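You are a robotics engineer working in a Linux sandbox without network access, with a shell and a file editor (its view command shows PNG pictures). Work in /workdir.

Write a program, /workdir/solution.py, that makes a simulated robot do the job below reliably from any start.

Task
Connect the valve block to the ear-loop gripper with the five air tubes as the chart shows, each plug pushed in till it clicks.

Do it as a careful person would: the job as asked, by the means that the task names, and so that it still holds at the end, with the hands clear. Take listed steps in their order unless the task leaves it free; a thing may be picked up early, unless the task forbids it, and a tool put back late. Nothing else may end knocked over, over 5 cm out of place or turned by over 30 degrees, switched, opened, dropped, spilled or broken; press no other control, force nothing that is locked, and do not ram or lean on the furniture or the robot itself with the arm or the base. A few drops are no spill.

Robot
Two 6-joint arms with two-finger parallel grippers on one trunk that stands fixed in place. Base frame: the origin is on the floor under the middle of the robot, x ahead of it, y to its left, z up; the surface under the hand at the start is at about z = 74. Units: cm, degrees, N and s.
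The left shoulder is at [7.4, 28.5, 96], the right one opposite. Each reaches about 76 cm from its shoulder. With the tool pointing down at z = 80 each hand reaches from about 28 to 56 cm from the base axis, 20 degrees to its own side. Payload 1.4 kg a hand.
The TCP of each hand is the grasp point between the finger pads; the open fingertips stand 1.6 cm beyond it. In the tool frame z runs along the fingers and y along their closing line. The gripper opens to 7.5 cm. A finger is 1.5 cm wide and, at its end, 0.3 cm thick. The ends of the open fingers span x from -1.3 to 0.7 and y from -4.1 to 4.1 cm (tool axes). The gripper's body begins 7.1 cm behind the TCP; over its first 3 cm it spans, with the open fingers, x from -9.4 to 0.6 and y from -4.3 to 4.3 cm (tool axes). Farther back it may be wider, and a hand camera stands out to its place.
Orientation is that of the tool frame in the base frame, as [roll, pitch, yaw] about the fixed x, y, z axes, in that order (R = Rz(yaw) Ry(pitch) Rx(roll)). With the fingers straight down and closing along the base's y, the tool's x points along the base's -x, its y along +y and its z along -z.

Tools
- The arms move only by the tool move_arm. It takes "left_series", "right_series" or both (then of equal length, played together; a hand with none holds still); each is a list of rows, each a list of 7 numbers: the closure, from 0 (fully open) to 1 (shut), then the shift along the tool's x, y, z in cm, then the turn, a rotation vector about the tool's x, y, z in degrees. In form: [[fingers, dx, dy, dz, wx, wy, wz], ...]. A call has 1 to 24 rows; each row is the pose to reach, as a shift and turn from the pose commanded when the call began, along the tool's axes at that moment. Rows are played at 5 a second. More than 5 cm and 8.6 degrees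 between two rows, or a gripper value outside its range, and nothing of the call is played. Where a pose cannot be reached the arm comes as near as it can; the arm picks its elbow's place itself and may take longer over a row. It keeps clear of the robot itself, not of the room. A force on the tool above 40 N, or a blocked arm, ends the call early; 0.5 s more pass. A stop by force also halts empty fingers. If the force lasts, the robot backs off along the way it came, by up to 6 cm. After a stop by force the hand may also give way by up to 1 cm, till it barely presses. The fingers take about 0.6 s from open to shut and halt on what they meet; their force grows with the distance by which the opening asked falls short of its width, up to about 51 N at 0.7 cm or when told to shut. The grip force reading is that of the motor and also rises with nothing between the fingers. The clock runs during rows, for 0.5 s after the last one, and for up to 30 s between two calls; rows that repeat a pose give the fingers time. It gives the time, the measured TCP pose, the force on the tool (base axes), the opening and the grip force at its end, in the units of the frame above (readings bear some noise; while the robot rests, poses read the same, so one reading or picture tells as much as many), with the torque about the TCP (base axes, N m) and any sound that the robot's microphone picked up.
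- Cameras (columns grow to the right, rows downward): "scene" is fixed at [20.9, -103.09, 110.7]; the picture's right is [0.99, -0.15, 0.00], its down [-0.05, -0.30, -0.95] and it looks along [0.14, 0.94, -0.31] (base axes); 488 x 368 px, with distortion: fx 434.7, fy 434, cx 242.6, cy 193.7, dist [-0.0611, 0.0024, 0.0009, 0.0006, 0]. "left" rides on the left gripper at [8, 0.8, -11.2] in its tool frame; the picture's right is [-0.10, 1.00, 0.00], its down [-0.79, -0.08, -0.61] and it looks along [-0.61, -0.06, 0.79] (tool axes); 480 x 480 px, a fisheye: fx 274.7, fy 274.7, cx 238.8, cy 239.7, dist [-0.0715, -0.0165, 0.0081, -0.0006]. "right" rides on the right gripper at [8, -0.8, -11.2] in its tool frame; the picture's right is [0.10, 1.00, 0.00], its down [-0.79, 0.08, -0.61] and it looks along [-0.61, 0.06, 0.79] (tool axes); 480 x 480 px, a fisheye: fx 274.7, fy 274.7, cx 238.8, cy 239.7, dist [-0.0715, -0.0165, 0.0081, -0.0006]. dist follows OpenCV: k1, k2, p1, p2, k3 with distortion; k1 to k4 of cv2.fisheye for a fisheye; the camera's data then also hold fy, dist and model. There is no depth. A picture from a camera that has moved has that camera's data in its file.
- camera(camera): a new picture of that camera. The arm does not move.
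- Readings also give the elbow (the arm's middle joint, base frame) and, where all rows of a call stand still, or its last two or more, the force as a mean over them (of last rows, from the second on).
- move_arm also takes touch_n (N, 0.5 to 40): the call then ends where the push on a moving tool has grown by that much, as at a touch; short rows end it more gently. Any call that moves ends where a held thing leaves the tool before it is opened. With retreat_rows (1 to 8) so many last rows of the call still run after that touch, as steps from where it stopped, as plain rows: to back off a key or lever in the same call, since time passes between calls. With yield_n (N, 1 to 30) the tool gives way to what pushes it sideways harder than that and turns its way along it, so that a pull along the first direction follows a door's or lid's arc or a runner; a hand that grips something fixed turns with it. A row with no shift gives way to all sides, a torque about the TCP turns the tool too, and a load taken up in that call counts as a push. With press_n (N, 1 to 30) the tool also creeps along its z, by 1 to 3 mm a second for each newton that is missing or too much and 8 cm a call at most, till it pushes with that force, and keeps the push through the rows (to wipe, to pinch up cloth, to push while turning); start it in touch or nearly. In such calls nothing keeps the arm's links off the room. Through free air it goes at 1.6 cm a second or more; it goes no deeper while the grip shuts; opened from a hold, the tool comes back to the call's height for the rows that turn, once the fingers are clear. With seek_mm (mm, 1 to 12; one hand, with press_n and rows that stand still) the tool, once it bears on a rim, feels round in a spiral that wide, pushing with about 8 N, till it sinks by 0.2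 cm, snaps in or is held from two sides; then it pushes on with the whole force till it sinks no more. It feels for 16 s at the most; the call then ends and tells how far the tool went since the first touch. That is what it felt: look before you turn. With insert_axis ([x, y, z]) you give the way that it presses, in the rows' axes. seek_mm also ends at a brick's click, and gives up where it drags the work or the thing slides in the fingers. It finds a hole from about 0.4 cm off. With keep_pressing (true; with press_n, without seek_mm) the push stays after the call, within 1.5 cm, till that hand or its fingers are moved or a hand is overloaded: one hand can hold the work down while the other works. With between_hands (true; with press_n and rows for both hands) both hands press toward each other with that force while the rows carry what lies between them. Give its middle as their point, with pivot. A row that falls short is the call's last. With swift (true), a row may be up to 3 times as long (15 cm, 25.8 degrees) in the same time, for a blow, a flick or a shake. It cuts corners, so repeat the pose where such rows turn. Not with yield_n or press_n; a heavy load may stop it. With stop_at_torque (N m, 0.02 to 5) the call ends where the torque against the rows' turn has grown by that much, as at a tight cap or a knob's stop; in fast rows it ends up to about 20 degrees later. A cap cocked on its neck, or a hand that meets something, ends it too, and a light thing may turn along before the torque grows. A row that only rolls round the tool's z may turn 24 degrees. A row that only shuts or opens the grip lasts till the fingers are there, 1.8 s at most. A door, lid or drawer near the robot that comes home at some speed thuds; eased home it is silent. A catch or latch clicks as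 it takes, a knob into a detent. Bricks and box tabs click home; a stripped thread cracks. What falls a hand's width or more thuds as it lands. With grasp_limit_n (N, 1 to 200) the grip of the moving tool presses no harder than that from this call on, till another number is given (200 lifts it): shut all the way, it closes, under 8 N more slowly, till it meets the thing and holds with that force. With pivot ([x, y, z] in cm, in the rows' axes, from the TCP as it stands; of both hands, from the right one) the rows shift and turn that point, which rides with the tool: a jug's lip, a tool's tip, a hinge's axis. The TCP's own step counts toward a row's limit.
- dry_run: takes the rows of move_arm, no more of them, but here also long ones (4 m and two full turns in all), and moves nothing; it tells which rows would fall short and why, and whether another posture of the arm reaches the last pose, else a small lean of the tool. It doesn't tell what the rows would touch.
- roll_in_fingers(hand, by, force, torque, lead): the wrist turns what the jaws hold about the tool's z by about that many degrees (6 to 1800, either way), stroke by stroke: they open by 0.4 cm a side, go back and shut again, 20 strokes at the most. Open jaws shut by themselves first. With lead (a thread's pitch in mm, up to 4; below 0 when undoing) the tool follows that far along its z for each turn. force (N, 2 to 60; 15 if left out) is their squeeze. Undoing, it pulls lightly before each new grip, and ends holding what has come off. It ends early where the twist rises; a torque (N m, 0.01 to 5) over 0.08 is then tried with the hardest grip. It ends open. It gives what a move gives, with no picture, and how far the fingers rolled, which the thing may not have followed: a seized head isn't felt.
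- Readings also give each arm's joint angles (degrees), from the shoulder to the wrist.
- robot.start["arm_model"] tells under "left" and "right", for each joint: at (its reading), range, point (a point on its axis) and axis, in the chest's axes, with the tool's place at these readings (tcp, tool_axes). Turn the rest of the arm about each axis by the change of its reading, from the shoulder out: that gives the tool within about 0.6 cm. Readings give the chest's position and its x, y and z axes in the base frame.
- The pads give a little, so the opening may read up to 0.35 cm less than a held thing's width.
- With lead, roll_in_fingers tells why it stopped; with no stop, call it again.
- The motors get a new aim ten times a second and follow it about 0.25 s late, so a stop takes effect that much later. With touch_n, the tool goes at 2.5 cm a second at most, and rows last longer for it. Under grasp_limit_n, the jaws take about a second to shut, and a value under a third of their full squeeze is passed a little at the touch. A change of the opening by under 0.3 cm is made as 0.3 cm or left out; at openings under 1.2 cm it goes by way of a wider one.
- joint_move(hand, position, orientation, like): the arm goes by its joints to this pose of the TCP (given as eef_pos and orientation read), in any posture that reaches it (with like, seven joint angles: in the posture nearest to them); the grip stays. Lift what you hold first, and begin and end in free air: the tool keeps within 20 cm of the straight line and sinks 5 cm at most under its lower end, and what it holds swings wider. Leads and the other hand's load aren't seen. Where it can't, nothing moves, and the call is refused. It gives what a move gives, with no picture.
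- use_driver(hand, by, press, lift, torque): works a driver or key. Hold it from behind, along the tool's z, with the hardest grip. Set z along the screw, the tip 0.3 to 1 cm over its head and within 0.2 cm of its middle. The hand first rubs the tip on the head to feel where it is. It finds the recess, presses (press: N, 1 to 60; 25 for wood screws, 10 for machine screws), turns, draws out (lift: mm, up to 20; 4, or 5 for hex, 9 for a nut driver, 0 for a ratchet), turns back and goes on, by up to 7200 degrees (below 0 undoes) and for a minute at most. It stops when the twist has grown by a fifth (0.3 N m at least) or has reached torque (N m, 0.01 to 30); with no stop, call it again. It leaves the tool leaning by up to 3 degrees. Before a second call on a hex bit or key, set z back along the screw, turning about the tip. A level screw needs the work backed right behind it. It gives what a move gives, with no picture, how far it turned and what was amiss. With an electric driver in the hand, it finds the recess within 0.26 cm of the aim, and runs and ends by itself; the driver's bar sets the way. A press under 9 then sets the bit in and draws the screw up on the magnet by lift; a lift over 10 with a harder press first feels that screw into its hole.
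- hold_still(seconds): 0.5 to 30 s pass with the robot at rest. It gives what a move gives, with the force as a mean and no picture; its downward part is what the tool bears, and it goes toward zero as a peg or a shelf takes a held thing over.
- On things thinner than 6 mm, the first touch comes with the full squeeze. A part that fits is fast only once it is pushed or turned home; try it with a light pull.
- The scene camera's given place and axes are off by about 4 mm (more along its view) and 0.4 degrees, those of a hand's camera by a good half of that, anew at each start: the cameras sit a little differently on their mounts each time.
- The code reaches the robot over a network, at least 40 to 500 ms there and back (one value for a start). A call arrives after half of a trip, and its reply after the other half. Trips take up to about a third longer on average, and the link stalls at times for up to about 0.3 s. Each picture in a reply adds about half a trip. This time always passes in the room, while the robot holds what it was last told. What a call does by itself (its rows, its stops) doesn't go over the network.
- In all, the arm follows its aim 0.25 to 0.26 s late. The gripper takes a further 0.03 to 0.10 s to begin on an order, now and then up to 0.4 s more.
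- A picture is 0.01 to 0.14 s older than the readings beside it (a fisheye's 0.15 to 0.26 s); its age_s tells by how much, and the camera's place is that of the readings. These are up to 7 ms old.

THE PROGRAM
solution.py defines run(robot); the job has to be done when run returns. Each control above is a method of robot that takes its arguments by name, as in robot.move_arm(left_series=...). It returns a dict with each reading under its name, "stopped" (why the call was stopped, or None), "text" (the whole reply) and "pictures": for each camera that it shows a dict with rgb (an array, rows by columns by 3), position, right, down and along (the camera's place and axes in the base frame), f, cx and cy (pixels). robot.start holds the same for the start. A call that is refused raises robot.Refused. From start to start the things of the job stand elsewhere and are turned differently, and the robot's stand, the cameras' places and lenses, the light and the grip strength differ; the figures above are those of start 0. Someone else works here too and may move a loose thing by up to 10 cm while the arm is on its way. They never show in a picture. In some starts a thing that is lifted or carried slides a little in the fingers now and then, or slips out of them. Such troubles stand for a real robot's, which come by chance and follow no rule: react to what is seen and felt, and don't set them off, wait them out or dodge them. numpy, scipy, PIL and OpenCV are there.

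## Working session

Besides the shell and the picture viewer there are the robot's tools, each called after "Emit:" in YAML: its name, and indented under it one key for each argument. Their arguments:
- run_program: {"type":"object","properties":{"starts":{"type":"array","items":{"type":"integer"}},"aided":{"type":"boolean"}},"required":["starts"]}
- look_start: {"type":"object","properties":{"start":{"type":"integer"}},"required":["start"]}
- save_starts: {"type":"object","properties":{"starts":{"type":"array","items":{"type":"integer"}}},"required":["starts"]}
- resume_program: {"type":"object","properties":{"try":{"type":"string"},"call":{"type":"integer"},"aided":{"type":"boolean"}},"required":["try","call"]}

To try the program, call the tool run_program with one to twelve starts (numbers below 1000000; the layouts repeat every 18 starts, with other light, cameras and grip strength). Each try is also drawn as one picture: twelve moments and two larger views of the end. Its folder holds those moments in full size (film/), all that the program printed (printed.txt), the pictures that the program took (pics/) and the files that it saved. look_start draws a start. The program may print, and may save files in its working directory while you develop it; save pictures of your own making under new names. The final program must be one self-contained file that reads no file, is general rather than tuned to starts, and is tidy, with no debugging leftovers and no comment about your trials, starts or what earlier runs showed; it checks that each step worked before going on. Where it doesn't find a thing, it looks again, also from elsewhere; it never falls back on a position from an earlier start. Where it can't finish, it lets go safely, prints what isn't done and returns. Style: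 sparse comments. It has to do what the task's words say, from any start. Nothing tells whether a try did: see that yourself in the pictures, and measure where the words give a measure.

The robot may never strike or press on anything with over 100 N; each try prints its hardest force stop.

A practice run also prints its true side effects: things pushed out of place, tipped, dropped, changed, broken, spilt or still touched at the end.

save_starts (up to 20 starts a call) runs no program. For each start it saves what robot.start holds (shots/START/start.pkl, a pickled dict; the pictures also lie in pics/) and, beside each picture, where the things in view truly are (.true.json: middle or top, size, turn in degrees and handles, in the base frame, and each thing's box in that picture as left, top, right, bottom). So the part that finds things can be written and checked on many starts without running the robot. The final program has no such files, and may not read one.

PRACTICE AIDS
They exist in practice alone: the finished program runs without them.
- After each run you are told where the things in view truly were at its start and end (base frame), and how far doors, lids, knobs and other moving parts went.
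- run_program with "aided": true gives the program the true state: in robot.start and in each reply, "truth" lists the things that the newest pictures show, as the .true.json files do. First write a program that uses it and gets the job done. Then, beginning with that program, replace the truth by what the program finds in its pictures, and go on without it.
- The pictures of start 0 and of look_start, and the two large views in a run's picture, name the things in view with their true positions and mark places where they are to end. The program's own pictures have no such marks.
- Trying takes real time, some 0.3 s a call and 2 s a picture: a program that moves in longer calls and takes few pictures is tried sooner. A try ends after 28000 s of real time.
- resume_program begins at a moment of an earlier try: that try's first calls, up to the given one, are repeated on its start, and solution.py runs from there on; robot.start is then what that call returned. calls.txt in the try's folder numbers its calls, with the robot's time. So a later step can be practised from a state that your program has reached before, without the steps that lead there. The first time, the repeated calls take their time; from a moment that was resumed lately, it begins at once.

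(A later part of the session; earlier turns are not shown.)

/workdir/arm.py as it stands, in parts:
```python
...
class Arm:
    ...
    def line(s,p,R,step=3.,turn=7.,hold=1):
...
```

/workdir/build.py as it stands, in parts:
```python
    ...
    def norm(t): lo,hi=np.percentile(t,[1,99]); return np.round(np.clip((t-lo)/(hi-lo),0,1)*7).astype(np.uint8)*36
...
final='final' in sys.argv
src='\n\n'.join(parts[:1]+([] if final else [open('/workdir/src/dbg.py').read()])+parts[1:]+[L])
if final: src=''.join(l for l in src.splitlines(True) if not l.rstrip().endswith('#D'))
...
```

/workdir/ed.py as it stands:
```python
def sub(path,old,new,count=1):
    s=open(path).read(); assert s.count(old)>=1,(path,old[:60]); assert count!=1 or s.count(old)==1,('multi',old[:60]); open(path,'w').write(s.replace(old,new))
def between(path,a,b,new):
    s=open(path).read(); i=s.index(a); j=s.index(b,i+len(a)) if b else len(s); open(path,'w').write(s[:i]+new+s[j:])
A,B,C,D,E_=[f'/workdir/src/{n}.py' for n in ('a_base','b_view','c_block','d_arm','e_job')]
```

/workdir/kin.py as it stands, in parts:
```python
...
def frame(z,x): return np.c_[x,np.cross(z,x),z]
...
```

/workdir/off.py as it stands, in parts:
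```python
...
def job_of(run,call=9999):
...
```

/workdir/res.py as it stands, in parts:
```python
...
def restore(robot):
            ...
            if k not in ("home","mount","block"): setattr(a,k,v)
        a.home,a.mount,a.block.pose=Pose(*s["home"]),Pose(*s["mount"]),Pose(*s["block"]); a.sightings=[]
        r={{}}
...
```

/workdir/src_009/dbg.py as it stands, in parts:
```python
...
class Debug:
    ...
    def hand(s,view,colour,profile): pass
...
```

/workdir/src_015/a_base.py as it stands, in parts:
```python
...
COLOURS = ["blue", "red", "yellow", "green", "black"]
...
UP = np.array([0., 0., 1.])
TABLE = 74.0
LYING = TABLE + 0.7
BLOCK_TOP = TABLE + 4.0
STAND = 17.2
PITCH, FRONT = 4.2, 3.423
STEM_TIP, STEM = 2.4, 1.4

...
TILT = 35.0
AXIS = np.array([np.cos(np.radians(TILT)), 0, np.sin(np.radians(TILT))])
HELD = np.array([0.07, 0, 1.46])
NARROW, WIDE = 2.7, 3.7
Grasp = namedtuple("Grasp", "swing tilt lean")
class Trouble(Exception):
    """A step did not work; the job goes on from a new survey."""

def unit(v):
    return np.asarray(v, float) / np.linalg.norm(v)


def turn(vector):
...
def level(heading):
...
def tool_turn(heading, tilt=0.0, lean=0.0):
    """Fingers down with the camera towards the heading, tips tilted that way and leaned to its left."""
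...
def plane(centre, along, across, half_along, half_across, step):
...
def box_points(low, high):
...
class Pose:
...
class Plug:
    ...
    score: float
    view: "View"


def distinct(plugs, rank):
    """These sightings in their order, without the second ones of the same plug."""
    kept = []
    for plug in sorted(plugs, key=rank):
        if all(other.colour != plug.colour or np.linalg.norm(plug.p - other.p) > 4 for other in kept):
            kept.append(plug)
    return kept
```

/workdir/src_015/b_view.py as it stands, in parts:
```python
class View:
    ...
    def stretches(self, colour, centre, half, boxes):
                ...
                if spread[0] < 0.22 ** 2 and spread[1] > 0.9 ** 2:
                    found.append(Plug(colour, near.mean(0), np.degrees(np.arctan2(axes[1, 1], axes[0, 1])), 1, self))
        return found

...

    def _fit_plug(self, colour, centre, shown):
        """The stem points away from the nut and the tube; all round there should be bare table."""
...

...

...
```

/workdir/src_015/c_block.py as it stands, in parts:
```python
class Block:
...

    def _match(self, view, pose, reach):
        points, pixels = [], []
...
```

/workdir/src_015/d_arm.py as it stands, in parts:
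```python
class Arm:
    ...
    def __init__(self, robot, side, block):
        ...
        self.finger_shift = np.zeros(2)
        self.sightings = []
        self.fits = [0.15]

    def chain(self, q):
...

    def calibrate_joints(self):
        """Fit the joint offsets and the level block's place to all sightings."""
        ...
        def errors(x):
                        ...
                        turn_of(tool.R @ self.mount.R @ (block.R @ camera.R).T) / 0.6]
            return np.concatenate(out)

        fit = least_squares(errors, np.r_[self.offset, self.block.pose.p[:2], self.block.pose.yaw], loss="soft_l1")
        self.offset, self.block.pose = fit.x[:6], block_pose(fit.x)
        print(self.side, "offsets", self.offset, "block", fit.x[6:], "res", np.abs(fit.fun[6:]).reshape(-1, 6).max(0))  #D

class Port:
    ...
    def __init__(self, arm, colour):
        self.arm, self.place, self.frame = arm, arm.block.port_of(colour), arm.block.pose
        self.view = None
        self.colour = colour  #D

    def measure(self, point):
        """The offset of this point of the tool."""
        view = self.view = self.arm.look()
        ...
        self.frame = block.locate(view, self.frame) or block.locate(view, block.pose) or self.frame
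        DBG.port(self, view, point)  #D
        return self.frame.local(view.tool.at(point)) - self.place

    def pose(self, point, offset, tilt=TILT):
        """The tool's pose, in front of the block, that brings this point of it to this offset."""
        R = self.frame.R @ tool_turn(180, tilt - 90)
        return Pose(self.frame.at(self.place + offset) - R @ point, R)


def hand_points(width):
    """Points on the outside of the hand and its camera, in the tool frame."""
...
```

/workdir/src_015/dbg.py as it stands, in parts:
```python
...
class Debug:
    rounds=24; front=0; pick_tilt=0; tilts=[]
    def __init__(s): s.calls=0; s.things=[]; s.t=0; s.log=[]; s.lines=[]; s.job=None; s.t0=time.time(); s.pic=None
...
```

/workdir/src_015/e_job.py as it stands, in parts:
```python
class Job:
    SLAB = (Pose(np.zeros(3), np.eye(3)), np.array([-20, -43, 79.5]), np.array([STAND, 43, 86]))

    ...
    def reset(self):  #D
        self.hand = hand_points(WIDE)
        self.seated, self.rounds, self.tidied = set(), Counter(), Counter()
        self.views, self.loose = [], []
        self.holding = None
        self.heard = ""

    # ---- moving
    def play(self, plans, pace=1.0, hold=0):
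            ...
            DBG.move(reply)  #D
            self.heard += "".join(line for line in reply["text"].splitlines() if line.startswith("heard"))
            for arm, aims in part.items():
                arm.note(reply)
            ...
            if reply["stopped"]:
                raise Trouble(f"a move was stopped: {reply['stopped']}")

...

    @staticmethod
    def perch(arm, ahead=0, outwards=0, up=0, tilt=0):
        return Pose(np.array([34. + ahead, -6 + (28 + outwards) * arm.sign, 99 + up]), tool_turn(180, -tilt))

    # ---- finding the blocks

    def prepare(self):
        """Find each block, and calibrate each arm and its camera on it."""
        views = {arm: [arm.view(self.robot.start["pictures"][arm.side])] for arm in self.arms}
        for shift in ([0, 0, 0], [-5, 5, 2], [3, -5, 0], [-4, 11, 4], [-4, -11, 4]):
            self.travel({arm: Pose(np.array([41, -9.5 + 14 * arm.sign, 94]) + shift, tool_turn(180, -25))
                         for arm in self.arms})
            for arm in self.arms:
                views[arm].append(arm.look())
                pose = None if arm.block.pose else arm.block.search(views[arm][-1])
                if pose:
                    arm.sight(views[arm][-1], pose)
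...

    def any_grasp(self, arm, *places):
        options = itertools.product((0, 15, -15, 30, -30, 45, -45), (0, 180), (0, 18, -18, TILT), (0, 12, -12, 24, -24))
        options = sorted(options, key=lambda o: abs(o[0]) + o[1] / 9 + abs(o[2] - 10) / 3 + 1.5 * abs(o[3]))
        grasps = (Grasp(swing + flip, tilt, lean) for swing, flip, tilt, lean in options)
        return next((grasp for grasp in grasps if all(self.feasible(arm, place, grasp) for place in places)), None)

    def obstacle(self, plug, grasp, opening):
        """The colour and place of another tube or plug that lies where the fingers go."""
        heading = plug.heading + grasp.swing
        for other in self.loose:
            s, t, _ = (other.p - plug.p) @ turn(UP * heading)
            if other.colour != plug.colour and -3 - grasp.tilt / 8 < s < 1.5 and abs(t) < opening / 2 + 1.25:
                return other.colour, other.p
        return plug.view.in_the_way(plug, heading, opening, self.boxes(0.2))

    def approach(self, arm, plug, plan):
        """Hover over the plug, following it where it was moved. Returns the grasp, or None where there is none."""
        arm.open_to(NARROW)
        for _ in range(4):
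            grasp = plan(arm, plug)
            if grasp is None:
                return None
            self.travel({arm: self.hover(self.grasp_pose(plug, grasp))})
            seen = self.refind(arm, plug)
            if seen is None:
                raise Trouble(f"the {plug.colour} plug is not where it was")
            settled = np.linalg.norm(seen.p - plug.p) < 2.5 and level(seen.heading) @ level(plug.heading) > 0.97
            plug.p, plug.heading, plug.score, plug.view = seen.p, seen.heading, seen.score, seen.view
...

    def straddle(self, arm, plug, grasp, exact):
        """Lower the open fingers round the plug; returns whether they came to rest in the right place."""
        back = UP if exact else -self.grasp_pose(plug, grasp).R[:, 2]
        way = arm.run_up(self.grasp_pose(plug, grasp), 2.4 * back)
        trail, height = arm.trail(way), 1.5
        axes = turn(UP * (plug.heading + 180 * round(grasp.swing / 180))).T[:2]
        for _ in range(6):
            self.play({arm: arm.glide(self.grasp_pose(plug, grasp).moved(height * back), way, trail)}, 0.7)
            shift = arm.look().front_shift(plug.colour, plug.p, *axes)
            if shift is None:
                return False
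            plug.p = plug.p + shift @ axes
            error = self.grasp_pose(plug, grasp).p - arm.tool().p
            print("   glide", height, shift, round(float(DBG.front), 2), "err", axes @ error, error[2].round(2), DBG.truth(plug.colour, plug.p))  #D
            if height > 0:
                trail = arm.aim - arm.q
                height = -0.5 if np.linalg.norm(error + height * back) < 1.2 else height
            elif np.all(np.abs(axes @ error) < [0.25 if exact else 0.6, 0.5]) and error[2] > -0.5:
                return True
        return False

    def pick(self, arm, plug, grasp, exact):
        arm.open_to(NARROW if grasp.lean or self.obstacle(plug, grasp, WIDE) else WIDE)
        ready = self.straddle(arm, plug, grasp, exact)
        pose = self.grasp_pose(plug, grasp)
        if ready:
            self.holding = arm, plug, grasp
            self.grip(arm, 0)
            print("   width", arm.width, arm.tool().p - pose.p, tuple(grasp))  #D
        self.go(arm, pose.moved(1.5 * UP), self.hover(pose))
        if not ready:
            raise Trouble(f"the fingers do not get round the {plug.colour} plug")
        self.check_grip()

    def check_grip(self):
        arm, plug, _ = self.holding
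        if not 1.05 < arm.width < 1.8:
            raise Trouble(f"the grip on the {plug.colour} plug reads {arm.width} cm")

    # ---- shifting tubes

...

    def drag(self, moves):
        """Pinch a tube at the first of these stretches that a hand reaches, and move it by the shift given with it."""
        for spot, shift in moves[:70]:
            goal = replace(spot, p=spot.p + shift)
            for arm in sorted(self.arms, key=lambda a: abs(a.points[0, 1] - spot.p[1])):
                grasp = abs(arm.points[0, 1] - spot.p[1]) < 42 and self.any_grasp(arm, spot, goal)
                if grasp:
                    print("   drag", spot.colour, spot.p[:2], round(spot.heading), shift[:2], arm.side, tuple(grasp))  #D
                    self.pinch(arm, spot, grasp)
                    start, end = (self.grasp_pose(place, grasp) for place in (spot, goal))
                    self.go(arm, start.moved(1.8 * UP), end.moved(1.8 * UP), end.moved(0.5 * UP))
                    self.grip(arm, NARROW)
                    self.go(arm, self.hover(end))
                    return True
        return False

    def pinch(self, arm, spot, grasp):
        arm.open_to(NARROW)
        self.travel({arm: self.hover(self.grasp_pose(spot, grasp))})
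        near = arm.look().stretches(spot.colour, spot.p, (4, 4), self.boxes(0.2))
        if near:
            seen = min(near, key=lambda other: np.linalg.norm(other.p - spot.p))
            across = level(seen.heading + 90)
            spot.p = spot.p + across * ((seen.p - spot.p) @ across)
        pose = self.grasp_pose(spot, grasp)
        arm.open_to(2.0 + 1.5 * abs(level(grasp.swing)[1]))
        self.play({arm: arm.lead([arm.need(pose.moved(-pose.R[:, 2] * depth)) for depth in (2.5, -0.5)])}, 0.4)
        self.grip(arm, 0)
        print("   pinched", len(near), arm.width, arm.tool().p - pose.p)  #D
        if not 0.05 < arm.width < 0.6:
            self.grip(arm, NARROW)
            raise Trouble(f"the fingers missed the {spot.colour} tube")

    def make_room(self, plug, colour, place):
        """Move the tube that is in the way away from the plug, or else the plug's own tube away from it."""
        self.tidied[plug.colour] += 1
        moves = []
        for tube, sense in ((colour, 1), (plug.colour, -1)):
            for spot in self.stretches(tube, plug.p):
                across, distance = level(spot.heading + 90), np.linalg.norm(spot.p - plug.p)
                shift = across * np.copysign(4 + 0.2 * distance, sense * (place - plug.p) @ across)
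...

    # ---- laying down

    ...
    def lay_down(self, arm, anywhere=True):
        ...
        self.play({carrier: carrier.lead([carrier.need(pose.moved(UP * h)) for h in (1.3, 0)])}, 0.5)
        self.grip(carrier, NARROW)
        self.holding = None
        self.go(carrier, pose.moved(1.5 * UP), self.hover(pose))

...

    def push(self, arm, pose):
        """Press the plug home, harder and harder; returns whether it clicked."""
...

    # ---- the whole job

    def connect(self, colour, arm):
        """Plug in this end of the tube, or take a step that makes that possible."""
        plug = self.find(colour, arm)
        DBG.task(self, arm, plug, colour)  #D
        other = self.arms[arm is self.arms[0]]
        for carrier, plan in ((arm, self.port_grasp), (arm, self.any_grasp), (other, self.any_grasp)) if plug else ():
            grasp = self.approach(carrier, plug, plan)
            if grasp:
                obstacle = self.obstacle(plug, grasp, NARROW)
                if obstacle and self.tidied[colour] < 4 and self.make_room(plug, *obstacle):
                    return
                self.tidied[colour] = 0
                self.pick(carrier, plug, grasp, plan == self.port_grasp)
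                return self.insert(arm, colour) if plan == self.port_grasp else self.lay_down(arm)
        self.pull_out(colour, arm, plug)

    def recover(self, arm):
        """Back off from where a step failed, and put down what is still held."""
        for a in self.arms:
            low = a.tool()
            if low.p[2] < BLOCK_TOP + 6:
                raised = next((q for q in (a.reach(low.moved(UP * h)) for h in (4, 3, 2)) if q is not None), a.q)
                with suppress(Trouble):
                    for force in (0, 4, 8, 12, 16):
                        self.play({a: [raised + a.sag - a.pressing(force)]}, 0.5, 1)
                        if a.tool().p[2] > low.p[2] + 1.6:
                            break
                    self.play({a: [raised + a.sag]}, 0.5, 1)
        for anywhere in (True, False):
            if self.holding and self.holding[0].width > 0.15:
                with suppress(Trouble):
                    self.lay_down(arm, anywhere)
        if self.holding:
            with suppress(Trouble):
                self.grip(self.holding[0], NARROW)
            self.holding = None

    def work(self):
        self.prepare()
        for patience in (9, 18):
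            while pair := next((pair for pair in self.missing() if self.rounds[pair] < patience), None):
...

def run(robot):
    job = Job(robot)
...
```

```bash
cd /workdir && cat > e1.py <<'E'
from ed import *
# ---- base
sub(A,'STAND = 17.2\n','STAND, STAND_FOOT = 17.2, 79.5\n')
sub(A,'STEM_TIP, STEM = 2.4, 1.4','STEM_TIP, STEM = 2.4, 1.45')
sub(A,'''    view: "View"

''','''    view: "View"

    def held_at(self, grasp):
        return HELD

    def shift_in(self, view, axes):
        return view.front_shift(self.colour, self.p, *axes)


class Stretch(Plug):
    """A straight piece of tube. It is thin, so the fingertips' lowest corner has to take it."""

    def held_at(self, grasp):
        return np.array([-0.15 - grasp.tilt / 45, 0, 1.45])

    def shift_in(self, view, axes):
        return view.tube_shift(self.colour, self.p, *axes)

''')
# ---- view
sub(B,'found.append(Plug(colour, near.mean(0), np.degrees','found.append(Stretch(colour, near.mean(0), np.degrees')
sub(B,'''    def _fit_plug(''','''    def tube_shift(self, colour, centre, along, across):
        """How far to the side of this centre the tube passes."""
        step = 0.05
        tint = self.tints()[COLOURS.index(colour)] * self.open_part()
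        tint = self.sample(tint, plane(centre + 0.5 * along, along, across, 1.2, 1.8, step)).mean(0)
        match = np.convolve(tint, np.repeat([-0.5, 0, 1, 0, -0.5], [7, 3, 7, 3, 7]) / 7, "same")
        DBG.front = match.max()  #D
        return np.array([0, match.argmax() - len(match) // 2]) * step if match.max() > 0.15 else None

    def _fit_plug(''')
# ---- block
sub(C,'''    def _match(self''','''    def is_empty(self, view, colour):
        """Whether the port for this tube is seen to be empty: its whole brass ring shows."""
        pose = self.locate(view, self.pose) or self.pose
        grid = pose.at(plane(self.port_of(colour), self.ROWS["ring"], self.ACROSS, 1.5, 1.5, self.STEP))
        return cv2.matchTemplate(view.sample(view.brass, grid), self.marks[0][2], cv2.TM_CCOEFF_NORMED).max() > 0.72

    def _match(self''')
# ---- arm
sub(D,'''        self.sightings = []
        self.fits = [0.15]
''','''        self.sightings, self.edges = [], []
        self.misfits = [0.0]
''')
sub(D,'''    def calibrate_joints(self):''','''    def sight_stand(self, view):
        """Remember the camera's rays to the lower front edge of the robot's stand, whose place is known."""
        for y in np.clip(view.camera.p[1], -28, 28) + np.array([-7, 7]):
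            grid = plane(np.array([STAND, y, STAND_FOOT]), [1, 0, 0], [0, 1, 0], 4, 2, 0.05)
            grey = np.median(view.sample(view.grey, grid), 1)
            k = np.convolve(grey, np.repeat([1, -1], 12), "valid").argmax() + 12
            print(self.side, "edge", grid[k].mean(0), grey[k + 6], grey[k - 7])  #D
            if view.sample(view.open_part(), grid)[k - 12].all() and grey[k + 6] > 1.6 * grey[k - 7]:
                self.edges.append((self.q, view.camera.local(grid[k].mean(0))))

    def calibrate_joints(self):''')
sub(D,'''            return np.concatenate(out)
''','''            for q, ray in self.edges:
                tool = self.chain(q + x[:6])[0]
                eye, way = tool.at(self.mount.p), tool.R @ self.mount.R @ ray
                out.append([(eye[0] + way[0] * (STAND_FOOT - eye[2]) / way[2] - STAND) / 0.15])
            return np.concatenate(out)
''')
sub(D,'''"res", np.abs(fit.fun[6:]).reshape(-1, 6).max(0))  #D''','''"res", np.abs(fit.fun[6:6 + 6 * len(self.sightings)]).reshape(-1, 6).max(0), fit.fun[6 + 6 * len(self.sightings):])  #D''')
sub(D,'''        DBG.port(self, view, point)  #D
        return self.frame.local(view.tool.at(point)) - self.place
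''','''        DBG.port(self, view, point)  #D
        return self.offset(point)

    def offset(self, point):
        return self.frame.local(self.view.tool.at(point)) - self.place

    def point(self, offset):
        """The point of the tool that was at this offset when last measured."""
        return self.view.tool.local(self.frame.at(self.place + offset))
''')
sub(D,'"""The offset of this point of the tool."""','"""Take a picture; returns the offset of this point of the tool."""')
# ---- job
sub(E_,'np.array([-20, -43, 79.5])','np.array([-20, -43, STAND_FOOT])')
sub(E_,'''        self.views, self.loose = [], []
''','''        self.views, self.loose, self.missed = [], [], []
''')
sub(E_,'''        for arm in self.arms:
            arm.calibrate_mount(views[arm])
            arm.calibrate_joints()
''','''        self.travel({arm: self.perch(arm, -4, 0, -6, -6) for arm in self.arms})
        for arm in self.arms:
            views[arm].append(arm.look())
            arm.sight_stand(views[arm][-1])
            arm.calibrate_mount(views[arm])
            arm.calibrate_joints()
''')
between(E_,'''    @staticmethod
    def grasp_pose(''','''    @staticmethod
    def hover(''','''    @staticmethod
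    def grasp_pose(plug, grasp):
        """The tool's pose with the fingertips down on the table beside the plug."""
        R = tool_turn(plug.heading + grasp.swing, grasp.tilt, grasp.lean)
        R = R @ turn([0, DBG.pick_tilt * (grasp.tilt == TILT), 0])  #D
        tips = box_points([-1.0, -NARROW / 2 - 0.2, 1.6], [0.7, NARROW / 2 + 0.2, 1.6]) @ R.T
        p = plug.p - R @ plug.held_at(grasp)
        if isinstance(plug, Stretch) or grasp.tilt != TILT or grasp.lean:
            p = p + R[:, 2] * (TABLE - p[2] - tips[:, 2].min()) / R[2, 2]
        return Pose(p, R)

''')
between(E_,'    def any_grasp(','    def approach(','''    def any_grasp(self, arm, *places):
        """The most natural grasp that works at all these places. A tube bends, but slips under leaning fingers."""
        tube = isinstance(places[0], Stretch)
        options = itertools.product(range(-45 - 15 * tube, 46 + 15 * tube, 15), (0, 180), (0, 18, -18, TILT),
                                    (0,) if tube else (0, 12, -12, 24, -24))
        options = sorted(options, key=lambda o: abs(o[0]) + o[1] / 9 + abs(o[2] - 10) / 3 + 1.5 * abs(o[3]))
        grasps = (Grasp(swing + flip, tilt, lean) for swing, flip, tilt, lean in options)
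        return next((grasp for grasp in grasps if all(self.feasible(arm, place, grasp) for place in places)), None)

    def plug_under_hand(self, place, grasp, opening):
        """Another plug that the fingers or the hand's underside would come down on."""
        for other in self.loose:
            s, t, _ = (other.p - place.p) @ turn(UP * (place.heading + grasp.swing))
            reach = 3 + (0.3 * grasp.tilt if grasp.tilt > 25 else 0.1 * grasp.tilt)
            if -reach < s < 1.5 and abs(t) < opening / 2 + 1.25 + 0.2 * abs(s) \\
                    and (other.colour != place.colour or isinstance(place, Stretch)):
                return other
        return None

    def obstacle(self, plug, grasp, opening):
        """The colour and place of another tube or plug that lies where the hand goes."""
        other = self.plug_under_hand(plug, grasp, opening)
        if other:
            return other.colour, other.p
        return plug.view.in_the_way(plug, plug.heading + grasp.swing, opening, self.boxes(0.2))

''')
between(E_,'    def straddle(','    def check_grip(','''    def straddle(self, arm, plug, grasp, exact):
        """Lower the open fingers round the plug; returns whether they came to rest in the right place."""
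        back = UP if exact else -self.grasp_pose(plug, grasp).R[:, 2]
        way = arm.run_up(self.grasp_pose(plug, grasp), 2.4 * back)
        trail, height, lead = arm.trail(way), 1.5, 0
        axes = turn(UP * (plug.heading + 180 * round(grasp.swing / 180))).T[:2]
        for _ in range(6):
            pose = self.grasp_pose(plug, grasp).moved(height * back + lead * axes[0])
            try:
                self.play({arm: arm.glide(pose, way, trail)}, 0.7)
            except Stop:
                height += 0.3
                continue
            shift = plug.shift_in(arm.look(), axes)
            if shift is None:
                return False
            plug.p = plug.p + shift @ axes
            error = self.grasp_pose(plug, grasp).p - arm.tool().p
            along, across = axes @ error
            print("   glide", height, shift, round(float(DBG.front), 2), "err", axes @ error, error[2].round(2), DBG.truth(plug.colour, plug.p))  #D
            if height > 1:
                trail = arm.aim - arm.q
                if np.linalg.norm(error + height * back) < 1.2:
                    height = -0.5 if grasp.tilt > 25 else -0.3
            elif (-0.25 < along < 0.4 if exact else abs(along) < 0.7) and abs(across) < 0.5 and error[2] > -0.5:
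                return True
            else:
                # The hand may press down on the tube and so drive the plug ahead of it.
                lead = shift[0] if 0.4 < shift[0] < 1.2 else 0
        return False

    def pick(self, arm, plug, grasp, exact):
        """Returns how far the plug's axis is likely to lie short of its usual depth in the fingers."""
        arm.open_to(NARROW if grasp.lean or self.obstacle(plug, grasp, WIDE) else WIDE)
        ready = self.straddle(arm, plug, grasp, exact)
        pose = self.grasp_pose(plug, grasp)
        if ready:
            self.holding = arm, plug, grasp
            self.grip(arm, 0)
            print("   width", arm.width, arm.tool().p - pose.p, tuple(grasp))  #D
        rise = arm.tool().p[2] - pose.p[2]
        self.go(arm, pose.moved(1.5 * UP), self.hover(pose))
        if not ready:
            raise Trouble(f"the fingers do not get round the {plug.colour} plug")
        self.check_grip()
        return np.clip(-0.65 * rise - 0.8 * (arm.width - 1.46), -0.5, 0.5)

''')
sub(A,'''def unit(v):''','''class Stop(Trouble):
    """The robot ended a move early."""


def unit(v):''')
sub(E_,'raise Trouble(f"a move was stopped','raise Stop(f"a move was stopped')
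between(E_,'    def drag(','    # ---- laying down','''    def drag(self, moves):
        """Pinch a tube at the first of these stretches that a hand gets at, and move it by the shift given with it."""
        for spot, shift in [move for move in moves if self.may_drag(*move)][:50]:
            goal = replace(spot, p=spot.p + shift)
            for arm in sorted(self.arms, key=lambda a: abs(a.points[0, 1] - spot.p[1])):
                grasp = abs(arm.points[0, 1] - spot.p[1]) < 42 and self.any_grasp(arm, spot, goal)
                if grasp and not any(self.plug_under_hand(place, grasp, NARROW) for place in (spot, goal)):
                    print("   drag", spot.colour, spot.p[:2], round(spot.heading), shift[:2], arm.side, tuple(grasp))  #D
                    self.missed.append(spot.p)
                    self.pinch(arm, spot, grasp, shift)
                    self.missed.pop()
                    return True
        return False

    def may_drag(self, spot, shift):
        """Not where that failed before, next to a plug, towards the stand or away from where the tube is plugged in."""
        goal = spot.p + shift
        ports = [arm.block.pose.at(arm.block.port_of(spot.colour)) for arm in self.arms
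                 if (spot.colour, arm.side) in self.seated]
        return (goal[0] > min(STAND + 4, spot.p[0])
                and all(np.linalg.norm(spot.p - p) > 3 for p in self.missed)
                and all(np.linalg.norm(spot.p - plug.p) > 4 for plug in self.loose)
                and all(np.linalg.norm(goal - p) - np.linalg.norm(spot.p - p) < 3 + np.linalg.norm(spot.p - p) / 8 for p in ports))

    def pinch(self, arm, spot, grasp, shift):
        arm.open_to(NARROW + 2.2 * level(grasp.swing)[1] ** 2)
        self.travel({arm: self.hover(self.grasp_pose(spot, grasp))})
        near = arm.look().stretches(spot.colour, spot.p, (4, 4), self.boxes(0.2))
        if near:
            seen = min(near, key=lambda other: np.linalg.norm(other.p - spot.p))
            across = level(seen.heading + 90)
            spot.p = spot.p + across * ((seen.p - spot.p) @ across)
        if not self.straddle(arm, spot, grasp, False):
            raise Trouble(f"the fingers do not get round the {spot.colour} tube")
        pose = self.grasp_pose(spot, grasp)
        try:
            self.grip(arm, 0)
            print("   pinched", len(near), arm.width, arm.tool().p - pose.p)  #D
            if not 0.05 < arm.width < 0.6:
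                raise Trouble(f"the fingers missed the {spot.colour} tube")
            for step in np.linspace(0, shift, int(np.linalg.norm(shift) / 3.2) + 2)[1:]:
                self.go(arm, pose.moved(1.8 * UP + step - unit(shift)), pose.moved(1.8 * UP + step))
                if np.linalg.norm(arm.tool().p - pose.p - 1.8 * UP - step) > 1.8:
                    raise Trouble(f"the {spot.colour} tube is taut")
            self.go(arm, pose.moved(0.6 * UP + shift))
        finally:
            self.grip(arm, NARROW)
        self.go(arm, self.hover(pose.moved(shift)))

    def make_room(self, plug, colour, place):
        """Move the tube that is in the way away from the plug, or else the plug's own tube away from it."""
        self.tidied[plug.colour] += 1
        moves = []
        for tube, sense, near in ((colour, 1, place), (plug.colour, -1, plug.p)):
            for spot in self.stretches(tube, near):
                across, distance = level(spot.heading + 90), np.linalg.norm(spot.p - near)
                shift = across * np.copysign(4 + 0.2 * distance, sense * (place - plug.p) @ across)
                moves.append((distance + 5 * ((sense < 0) == self.tidied[plug.colour] % 2), spot, shift))
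        return self.drag([move[1:] for move in sorted(moves, key=lambda move: move[0]) if move[0] < 22])

    def pull_out(self, colour, arm, plug):
        """Pull a plug that is hidden or out of reach towards the middle of the table, by its tube."""
        middle = (STAND + 5 + arm.block.pose.p[0] - FRONT) / 2
        near = plug.p if plug else np.array([middle, arm.block.pose.p[1] + 12 * arm.sign, TABLE])
        moves = [(spot, np.array([np.clip(1.5 * (middle - spot.p[0]), -9, 9), 0 if plug else 5 * arm.sign, 0]))
                 for spot in self.stretches(colour, near)]
        if not self.drag([(spot, shift) for spot, shift in moves if np.linalg.norm(shift) > 4]):
            self.missed.clear()
            raise Trouble(f"no hand gets at the {colour} plug for the {arm.block.kind} block")

''')
between(E_,'    def push(self','    # ---- the whole job','''    def stem_tip(self, view, colour, otherwise):
        """Where the held plug's stem ends, in the tool frame."""
        shift = view.front_shift(colour, view.tool.at(HELD), view.tool.R @ AXIS, view.tool.R[:, 1], 0.6)
        print("   held", shift, round(float(DBG.front), 2))  #D
        if shift is not None and not -0.4 < shift[0] < 0.6:
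            raise Trouble(f"the {colour} plug sits badly in the fingers")
        return otherwise if shift is None else HELD + AXIS * (shift[0] + STEM_TIP)

    def enter(self, arm, port, stem, tilt, expected):
        """Feel for the port's mouth with the stem's tip. How deep the plug sits in the fingers does not show."""
        way = arm.run_up(port.pose(stem, [0, 0, 0], tilt), 2.4 * UP)
        trail, lead = arm.trail(way), 0.1
        places = np.arange(-1.2, 1.25, 0.05)
        odds = 1 / (1 + ((places - expected) / 0.2) ** 2)
        for _ in range(9):
            place = places[np.convolve(odds, np.hanning(11), "same").argmax()]
            self.play({arm: arm.glide(port.pose(stem, [place - lead, 0, 0.8], tilt), way, trail)}, 0.7)
            self.check_grip()
            port.measure(stem)
            trail = arm.aim - arm.q
            aims = arm.glide(port.pose(stem, [place - lead, 0, -0.35], tilt), way, trail)
            self.play({arm: aims + [aims[-1] + arm.pressing(force) for force in (0, 1.5, 3, 5, 7)]}, 0.7)
            print("   aim", round(place, 2), round(lead, 2))  #D
            tip = port.measure(stem)
            if tip[2] < -0.3:
                return tip
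            # A tip that misses slides a little way on; one that has sunk a little is on the mouth's chamfer.
            near = np.exp(-(np.hypot(places - tip[0] + 0.1, tip[1]) / 0.35) ** 4)
            odds *= 0.4 + near if tip[2] < -0.11 else 1.05 - near
            lead = np.clip(lead + 0.5 * (tip[0] - 0.15 - place), -0.3, 0.5)
            self.play({arm: [aims[-1]]}, 0.7)
        raise Trouble(f"the {port.colour} plug does not find its port")

    def push(self, arm, pose):
        """Press harder and harder; returns whether the plug clicked, and then ends with a light pull."""
        home, limit, clicks = arm.need(pose) + arm.sag, arm.strongest_push(), self.clicks
        aims = [home]
        with suppress(Stop):
            for force in [*range(15, limit - 1, 5), limit]:
                self.play({arm: aims + [home + arm.pressing(force)]}, 0.5, 2)
                aims = []
                print("   push", force, "of", limit, arm.tool().p - arm.tool(home).p)  #D
                if self.clicks > clicks:
                    break
        self.play({arm: [home - arm.pressing(2.5 if self.clicks > clicks else 0)]}, 0.8, 1)
        return self.clicks > clicks

    def seat(self, arm, port, stem, tilts, enough):
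        """Push the plug home, or at least so deep. One that is askew in the fingers jams till it is tilted back."""
        clicked = False
        for tilt in tilts:
            pose = port.pose(port.point(-0.45 * UP), -UP * (0.45 + STEM + port.offset(stem)[2]), tilt)
            if arm.reach(pose) is not None:
                print("   seat", tilt)  #D
                clicked = self.push(arm, pose)
                if port.measure(stem)[2] < -enough or clicked:
                    break
        return clicked, -port.offset(stem)[2]

    def regrip(self, arm, port, depth):
        """Take a plug that stands in its port higher up and more steeply, which gives more force.

        Returns the tool's tilt and the stem's tip in the tool frame.
        """
        edge, holding = np.array([0.1, 0, 1.6]), self.holding
        for tilt in (60, 52, 44, TILT):
            grip = UP * (STEM - depth + 0.85 + 0.6 * np.cos(np.radians(tilt)))
            if all(arm.reach(port.pose(edge, grip + UP * z, tilt), 3) is not None for z in (-0.6, 5)):
                break
        print("   regrip", tilt, depth)  #D
        self.release(arm)
        self.go(arm, port.pose(edge, grip + UP, tilt))
        way = arm.run_up(port.pose(edge, grip, tilt), 2.0 * UP)
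        trail = arm.trail(way)
        port.measure(edge)
        for _ in range(3):
            self.play({arm: arm.glide(port.pose(edge, grip, tilt), way, trail)}, 0.7)
            trail = arm.aim - arm.q
            if np.abs(port.measure(edge) - grip).max() < 0.3:
                break
        self.holding = holding
        self.grip(arm, 0)
        self.check_grip()
        port.measure(edge)
        return tilt, port.point(-depth * UP)

    def withdraw(self, arm):
        """Lift the hand, with more and more force as long as something holds it back."""
        low = arm.tool()
        raised = next((q for q in (arm.reach(low.moved(UP * h)) for h in (3.5, 2.5, 2)) if q is not None), arm.q)
        with suppress(Stop):
            for force in (0, 4, 8, 12, 16):
                self.play({arm: [raised + arm.sag - arm.pressing(force)]}, 0.5, 1)
                if arm.tool().p[2] > low.p[2] + 1.6:
                    break
        self.play({arm: [raised + arm.sag]}, 0.5, 1)

    def sweep(self, arm, port, stem, tilt, side):
        """Rake a tube that lies at the port off the block's top, with the held plug's stem."""
        self.withdraw(arm)
        port.measure(stem)
        way = ([0.9, 0.6, 2.5], [1.0, 0.6, -0.1], [-2, 0.7, -0.1], [-4.5, 1.5, -0.1], [-6, 2.5, -1.2], [-6, 2.5, 4], [-1, 0, 4])
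        self.follow({arm: [arm.need(port.pose(stem, np.multiply(p, [1, side, 1]), tilt)) for p in way]}, 0.3)
        port.measure(stem)

    def finish(self, arm, port, depth, side=1):
        """Push home a plug that stands this deep in its port."""
        tilt, stem = self.regrip(arm, port, depth)
        for sweep in (1, -1, 1, None):
            clicked, depth = self.seat(arm, port, stem, tilt + side * np.array([0, 5, -5, 10, -10]), 1.12)
            if clicked and depth > STEM - 0.2:
                return
            if sweep and depth > 0.9:
                self.sweep(arm, port, stem, tilt, sweep * arm.sign)
                self.enter(arm, port, stem, tilt, 0)
            else:
                raise Trouble(f"the {port.colour} plug does not go home")

    def insert(self, arm, colour, expected):
        port, stem = Port(arm, colour), self.stem_tip(arm.look(), colour, HELD + AXIS * STEM_TIP)
        self.travel({arm: port.pose(stem, [-1, 0, 5])})
        self.check_grip()
        port.measure(stem)
        stem = self.stem_tip(port.view, colour, stem)
        misfit = self.enter(arm, port, stem, TILT, expected + np.median(arm.misfits))[0] - expected
        side = 1 if misfit < np.median(arm.misfits) else -1
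        print("   misfit", round(misfit, 2), "expected", round(expected, 2), "usual", np.median(arm.misfits).round(2))  #D
        arm.misfits.append(misfit)
        clicked, depth = self.seat(arm, port, stem, TILT + side * np.array([0, 7, -7]), 0.82)
        if depth < 0.65:
            raise Trouble(f"the {colour} plug jams in its port")
        if not clicked or depth < STEM - 0.2:
            self.finish(arm, port, depth, side)
        self.leave(arm, port)

    def leave(self, arm, port):
        self.seated.add((port.colour, arm.side))
        self.release(arm)
        self.go(arm, *(arm.tool().moved(port.frame.R @ way) for way in ([-2.5, 0, 1], [-6, 0, 8])))

''')
sub(D,'''        self.arm, self.place, self.frame = arm, arm.block.port_of(colour), arm.block.pose
        self.view = None
        self.colour = colour  #D
''','''        self.arm, self.colour, self.place = arm, colour, arm.block.port_of(colour)
        self.frame, self.view = arm.block.pose, None
''')
sub(E_,'''        self.heard = ""
''','''        self.clicks = 0
''')
sub(E_,'''            self.heard += "".join(line for line in reply["text"].splitlines() if line.startswith("heard"))
''','''            self.clicks += sum(line.startswith("heard") and "snap" in line for line in reply["text"].splitlines())
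''')
sub(E_,'''    @staticmethod
    def perch(''','''    def release(self, arm):
        self.holding = None
        self.grip(arm, NARROW)

    @staticmethod
    def perch(''')
sub(E_,'''        self.grip(carrier, NARROW)
        self.holding = None
''','''        self.release(carrier)
''')
between(E_,'    def connect(','def run(robot)','''    def connect(self, colour, arm):
        """Plug in this end of the tube, or take a step that makes that possible."""
        plug = self.find(colour, arm)
        DBG.task(self, arm, plug, colour)  #D
        if plug is None and (colour, arm.side) in self.begun and not self.seen_empty(colour, arm):
            return self.take_up(colour, arm)
        other = self.arms[arm is self.arms[0]]
        for carrier, plan in ((arm, self.port_grasp), (arm, self.any_grasp), (other, self.any_grasp)) if plug else ():
            grasp = self.approach(carrier, plug, plan)
            if grasp:
                obstacle = self.obstacle(plug, grasp, NARROW)
                if obstacle and self.tidied[colour] < 4 and self.make_room(plug, *obstacle):
                    return
                self.tidied[colour] = 0
                expected = self.pick(carrier, plug, grasp, plan == self.port_grasp)
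                if plan != self.port_grasp:
                    return self.lay_down(arm)
                self.begun.add((colour, arm.side))
                return self.insert(arm, colour, expected)
        self.pull_out(colour, arm, plug)

    def seen_empty(self, colour, arm):
        return any(arm.block.is_empty(view, colour) for view in self.views[self.arms.index(arm)::2])

    def take_up(self, colour, arm):
        """Go on with a plug that was left standing in its port."""
        self.begun.discard((colour, arm.side))
        port = Port(arm, colour)
        self.travel({arm: port.pose(HELD, [-4, 0, 6], 52)})
        port.measure(HELD)
        self.holding = arm, Plug(colour, port.frame.at([-12, port.place[1], LYING - BLOCK_TOP]), 90 * arm.sign, 1, None), Grasp(0, TILT, 0)
        self.finish(arm, port, 1.1)
        self.leave(arm, port)

    def recover(self, arm):
        """Back off from where a step failed, and put down what is still held."""
        for a in self.arms:
            if a.tool().p[2] < BLOCK_TOP + 6:
                with suppress(Trouble):
                    self.withdraw(a)
        for anywhere in (True, False):
            if self.holding and self.holding[0].width > 0.1:
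                with suppress(Trouble):
                    self.lay_down(arm, anywhere)
        if self.holding:
            with suppress(Trouble):
                self.release(self.holding[0])

    def check(self):
        """With the hands clear, look whether a plug has come out again."""
        self.travel({arm: self.perch(arm) for arm in self.arms})
        self.views = [arm.look() for arm in self.arms]
        self.seated -= {(colour, arm.side) for arm in self.arms for colour in COLOURS if self.seen_empty(colour, arm)}

    def work(self):
        self.prepare()
        for patience in (9, 14, 18):
            while pair := next((pair for pair in self.missing() if self.rounds[pair] < patience), None):
                self.rounds[pair] += 1
                if sum(self.rounds.values()) > DBG.rounds: return  #D
                try:
                    self.connect(*pair)
                except Trouble as trouble:
                    print("Trying again:", trouble)
                    self.recover(pair[1])
            self.check()
            if not self.missing():
                break


''')
sub(E_,'self.seated, self.rounds, self.tidied = set(), Counter(), Counter()','self.seated, self.begun, self.rounds, self.tidied = set(), set(), Counter(), Counter()')
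sub('/workdir/src/dbg.py',"'fits'","'misfits'")
sub('/workdir/src/dbg.py',"rounds=24","rounds=28")
E
python3 e1.py && python3 build.py && cat > t16.py <<'E'
from off import *
for r in ('014_start2','015_start9','015_start12','015_start16'):
    J=job_of(r)
    print([(a.reach(J.perch(a,-4,0,-6,-6),0).round(0),round(J.clearance(J.perch(a,-4,0,-6,-6)),1)) if a.reach(J.perch(a,-4,0,-6,-6),0) is not None else None for a in J.arms])
    for x in (15,16,17,18,19,20,21):
        print(x,[ (g and tuple(g)) for a,y,h in ((J.arms[0],16,90),(J.arms[1],-30,270)) for g in (J.any_grasp(a,Plug('red',np.array([x,y,LYING]),h,1,None)),J.any_grasp(a,*[Stretch('red',np.array([x+d,y-5*a.sign,74.2]),h,1,None) for d in (0,9)]))])
    break
E
python3 t16.py
```

```text
75647 6434
[(array([ 15.,  11., 105.,  71.,  88.,  15.]), np.float64(11.9)), (array([ -8.,  10., 107.,  70.,  91.,  -7.]), np.float64(11.9))]
15 [None, None, None, None]
16 [None, None, None, None]
17 [None, None, None, None]
18 [(45, 35.0, 24), None, (-45, 35.0, -24), None]
19 [(45, 35.0, 0), (120, 35.0, 0), (-45, 35.0, 0), (-60, 35.0, 0)]
20 [(30, 35.0, 0), (135, 35.0, 0), (-30, 35.0, 0), (-45, 35.0, 0)]
21 [(0, 0, 12), (30, 18, 0), (0, 0, -12), (-30, 18, 0)]
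```

```bash
cd /workdir && cat > t16.py <<'E'
from off import *
J=job_of('014_start2'); a=J.arms[0]
for x in (17,18):
  for g in [Grasp(s,t,l) for s in (45,60,75,90,120,135) for t in (35,40) for l in (0,12)]:
    l=g.lean if g.swing<=90 else -g.lean; g=g._replace(lean=l)
    p=J.grasp_pose(Stretch('red',np.array([x,10,74.2]),90,1,None),g)
    o=[]
    for q in (p,J.hover(p)):
        pts=q.at(J.hand); pose,lo,hi=J.SLAB; gap=np.maximum(lo-pts,pts-hi).max(1); r=a.reach(q,-20)
        o.append((round(gap.min(),1),J.hand[gap.argmin()].round(1).tolist(),round(pts[J.hand[:,2]<-5,2].min()-74,1),r is not None and round(np.minimum(r-a.limits[:,0],a.limits[:,1]-r).min())))
    print(x,tuple(g),*o)
E
python3 t16.py | sed 's/np.float64//g'
```

```text
17 (45, 35, 0) ((-1.2), [0.7, -4.2, -5.4], (2.3), 24) ((-0.7), [0.7, -2.2, 1.6], (7.9), 11)
17 (45, 35, 12) ((-0.6), [0.7, -3.8, -3.4], (1.7), 25) ((0.2), [0.7, -2.2, 1.6], (7.2), 11)
17 (45, 40, 0) ((-1.0), [0.7, -4.2, -5.4], (1.4), 19) ((-0.5), [0.7, -2.2, 1.6], (6.7), 6)
17 (45, 40, 12) ((-0.4), [0.7, -3.8, -3.4], (0.8), 19) ((0.4), [0.7, -2.2, 1.6], (6.0), 5)
17 (60, 35, 0) ((-0.4), [0.7, -4.0, -4.4], (2.3), 27) ((-0.0), [0.7, -2.2, 1.6], (7.9), 14)
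17 (60, 35, 12) ((-0.1), [0.7, -3.8, -3.4], (1.7), 29) ((0.7), [0.7, -2.2, 1.6], (7.2), 16)
17 (60, 40, 0) ((-0.2), [0.7, -4.0, -4.4], (1.4), 22) ((0.2), [0.7, -2.2, 1.6], (6.7), 9)
17 (60, 40, 12) ((0.2), [0.7, -3.8, -3.4], (0.8), 24) ((1.0), [0.7, -2.2, 1.6], (6.0), 10)
17 (75, 35, 0) ((0.4), [0.7, -3.8, -3.4], (2.3), 32) ((0.6), [0.7, -2.2, 1.6], (7.9), 19)
17 (75, 35, 12) ((0.3), [0.7, -3.5, -2.4], (1.7), 36) ((1.1), [0.7, -2.2, 1.6], (7.2), 22)
17 (75, 40, 0) ((0.6), [0.7, -3.8, -3.4], (1.4), 27) ((0.9), [0.7, -2.2, 1.6], (6.7), 14)
17 (75, 40, 12) ((0.4), [0.7, -3.5, -2.4], (0.8), 30) ((1.4), [0.7, -2.2, 1.6], (6.0), 17)
17 (90, 35, 0) ((1.2), [0.7, -3.8, -3.4], (2.3), 39) ((1.2), [0.7, -2.2, 1.6], (7.9), 25)
17 (90, 35, 12) ((0.8), [6.0, 2.6, -9.8], (1.7), 45) ((1.5), [0.7, -2.2, 1.6], (7.2), 30)
17 (90, 40, 0) ((1.3), [0.7, -3.5, -2.4], (1.4), 34) ((1.5), [0.7, -2.2, 1.6], (6.7), 20)
17 (90, 40, 12) ((1.1), [0.7, -3.5, -2.4], (0.8), 39) ((1.8), [0.7, -2.2, 1.6], (6.0), 25)
17 (120, 35, 0) ((-0.4), [0.7, 4.0, -4.4], (2.3), 43) ((-0.0), [0.7, 2.2, 1.6], (7.9), 41)
17 (120, 35, -12) ((-0.1), [0.7, 3.8, -3.4], (1.7), 44) ((0.7), [0.7, 2.2, 1.6], (7.2), 29)
17 (120, 40, 0) ((-0.2), [0.7, 4.0, -4.4], (1.4), 46) ((0.2), [0.7, 2.2, 1.6], (6.7), 38)
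17 (120, 40, -12) ((0.2), [0.7, 3.8, -3.4], (0.8), 42) ((1.0), [0.7, 2.2, 1.6], (6.0), 27)
17 (135, 35, 0) ((-1.2), [0.7, 4.2, -5.4], (2.3), 33) ((-0.7), [0.7, 2.2, 1.6], (7.9), 37)
17 (135, 35, -12) ((-0.6), [0.7, 3.8, -3.4], (1.7), 43) ((0.2), [0.7, 2.2, 1.6], (7.2), 38)
17 (135, 40, 0) ((-1.0), [0.7, 4.2, -5.4], (1.4), 35) ((-0.5), [0.7, 2.2, 1.6], (6.7), 40)
17 (135, 40, -12) ((-0.4), [0.7, 3.8, -3.4], (0.8), 45) ((0.4), [0.7, 2.2, 1.6], (6.0), 37)
18 (45, 35, 0) ((-0.4), [0.7, -4.0, -4.4], (2.3), 23) ((0.3), [0.7, -2.2, 1.6], (7.9), 10)
18 (45, 35, 12) ((0.1), [0.7, -3.8, -3.4], (1.7), 23) ((1.2), [0.7, -2.2, 1.6], (7.2), 10)
18 (45, 40, 0) ((-0.2), [0.7, -4.0, -4.4], (1.4), 18) ((0.5), [0.7, -2.2, 1.6], (6.7), 4)
18 (45, 40, 12) ((0.3), [0.7, -3.8, -3.4], (0.8), 17) ((1.4), [0.7, -2.2, 1.6], (6.0), 4)
18 (60, 35, 0) ((0.4), [0.7, -3.8, -3.4], (2.3), 26) ((1.0), [0.7, -2.2, 1.6], (7.9), 13)
18 (60, 35, 12) ((0.5), [0.7, -3.5, -2.4], (1.7), 28) ((1.7), [0.7, -2.2, 1.6], (7.2), 15)
18 (60, 40, 0) ((0.6), [0.7, -3.8, -3.4], (1.4), 20) ((1.2), [0.7, -2.2, 1.6], (6.7), 7)
18 (60, 40, 12) ((0.7), [0.7, -3.5, -2.4], (0.8), 22) ((2.0), [0.7, -2.2, 1.6], (6.0), 9)
18 (75, 35, 0) ((1.2), [0.7, -3.8, -3.4], (2.3), 31) ((1.6), [0.7, -2.2, 1.6], (7.9), 17)
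18 (75, 35, 12) ((1.2), [0.7, -3.2, -1.4], (1.7), 34) ((2.1), [0.7, -2.2, 1.6], (7.2), 21)
18 (75, 40, 0) ((1.3), [0.7, -3.5, -2.4], (1.4), 25) ((1.9), [0.7, -2.2, 1.6], (6.7), 12)
18 (75, 40, 12) ((1.2), [0.7, -3.2, -1.4], (0.8), 29) ((2.4), [0.7, -2.2, 1.6], (6.0), 15)
18 (90, 35, 0) ((1.6), [6.0, -2.6, -9.8], (2.3), 37) ((2.2), [0.7, -2.2, 1.6], (7.9), 23)
18 (90, 35, 12) ((1.3), [0.7, -3.2, -1.4], (1.7), 43) ((2.5), [0.7, -2.2, 1.6], (7.2), 28)
18 (90, 40, 0) ((1.9), [0.7, -3.5, -2.4], (1.4), 32) ((2.5), [0.7, -2.2, 1.6], (6.7), 19)
18 (90, 40, 12) ((1.5), [0.7, -3.2, -1.4], (0.8), 37) ((2.8), [0.7, -2.2, 1.6], (6.0), 23)
18 (120, 35, 0) ((0.4), [0.7, 3.8, -3.4], (2.3), 46) ((1.0), [0.7, 2.2, 1.6], (7.9), 39)
18 (120, 35, -12) ((0.5), [0.7, 3.5, -2.4], (1.7), 42) ((1.7), [0.7, 2.2, 1.6], (7.2), 28)
18 (120, 40, 0) ((0.6), [0.7, 3.8, -3.4], (1.4), 49) ((1.2), [0.7, 2.2, 1.6], (6.7), 36)
18 (120, 40, -12) ((0.7), [0.7, 3.5, -2.4], (0.8), 40) ((2.0), [0.7, 2.2, 1.6], (6.0), 25)
18 (135, 35, 0) ((-0.4), [0.7, 4.0, -4.4], (2.3), 36) ((0.3), [0.7, 2.2, 1.6], (7.9), 40)
18 (135, 35, -12) ((0.1), [0.7, 3.8, -3.4], (1.7), 46) ((1.2), [0.7, 2.2, 1.6], (7.2), 36)
18 (135, 40, 0) ((-0.2), [0.7, 4.0, -4.4], (1.4), 38) ((0.5), [0.7, 2.2, 1.6], (6.7), 42)
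18 (135, 40, -12) ((0.3), [0.7, 3.8, -3.4], (0.8), 47) ((1.4), [0.7, 2.2, 1.6], (6.0), 35)
```

```bash
cd /workdir && sed -i 's/a.sightings=\[\]/a.sightings=[]; a.misfits=s.get("misfits",[0.0])/' res.py && cat > x3.py <<'E'
def body(job):
    DBG.rounds=1
    job.work()
    job.travel({a:job.perch(a) for a in job.arms}); [a.look() for a in job.arms]
E
python3 res.py 015_start12 85 x3.py; sed -n 84,88p runs/015_start12/calls.txt | cut -c1-100
```

```text
81693 6434
state of call 85
84 104.1 s camera
85 104.5 s camera
86 108.0 s move_arm
87 108.0 s camera
88 110.3 s move_arm
```

Emit:
resume_program:
  try: "015_start12"
  call: 85
  aided: true

```text
start 12: the program ran to its end; ended at 152 s after 38 calls; force stops 0; side effects: none; picture: runs/016_start12/film.png
truly, at the start (base frame, cm): blue air tube middle [23.3, -4.8, 74.3]; blue plug middle [23.7, 24.0, 74.7], turned -1.0 degrees; blue plug middle [23.0, -33.5, 74.7], turned -1.0 degrees; red air tube middle [28.9, 5.4, 74.3]; red plug middle [27.5, 34.1, 74.7], turned 3.0 degrees; red plug middle [30.6, -23.4, 74.7], turned 3.0 degrees; yellow air tube middle [18.1, 1.9, 74.3]; yellow plug middle [19.5, 30.7, 74.7], turned -3.0 degrees; yellow plug middle [16.8, -26.8, 74.7], turned -3.0 degrees; green air tube middle [34.1, 1.5, 74.3]; green plug middle [31.7, 30.2, 74.7], turned 5.0 degrees; green plug middle [36.5, -27.2, 74.7], turned 5.0 degrees; black air tube middle [31.5, -12.2, 74.4]; black plug middle [22.5, 14.7, 74.7], turned 26.0 degrees; black plug middle [36.4, -40.5, 74.7], turned 9.0 degrees; tube chart middle [68.2, 0.1, 87.3], turned -100.0 degrees
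truly, at the end (base frame, cm): blue air tube middle [24.5, -5.3, 74.3]; blue plug middle [27.4, 23.3, 74.8], turned -6.0 degrees; blue plug middle [22.8, -33.9, 74.8], turned 3.0 degrees; red air tube middle [28.8, 5.4, 74.3]; red plug middle [27.5, 34.1, 74.7], turned 3.0 degrees; red plug middle [30.6, -23.4, 74.7], turned 3.0 degrees; yellow air tube middle [36.2, -5.1, 78.6]; yellow plug middle [44.5, 10.5, 79.0], turned 28.0 degrees; yellow plug middle [16.3, -22.3, 74.8], turned -38.0 degrees; green air tube middle [41.7, -8.5, 78.0]; green plug middle [44.5, 6.3, 78.7], turned 31.0 degrees; green plug middle [37.0, -32.5, 74.8], turned 2.0 degrees; black air tube middle [43.2, 2.7, 79.0]; black plug middle [44.5, 2.1, 78.7], turned 37.0 degrees; black plug middle [35.2, -17.3, 74.8], turned 165.0 degrees; tube chart middle [68.2, 0.1, 87.3], turned -100.0 degrees
[123] SUM seated 3 t=152.1 real=245
```

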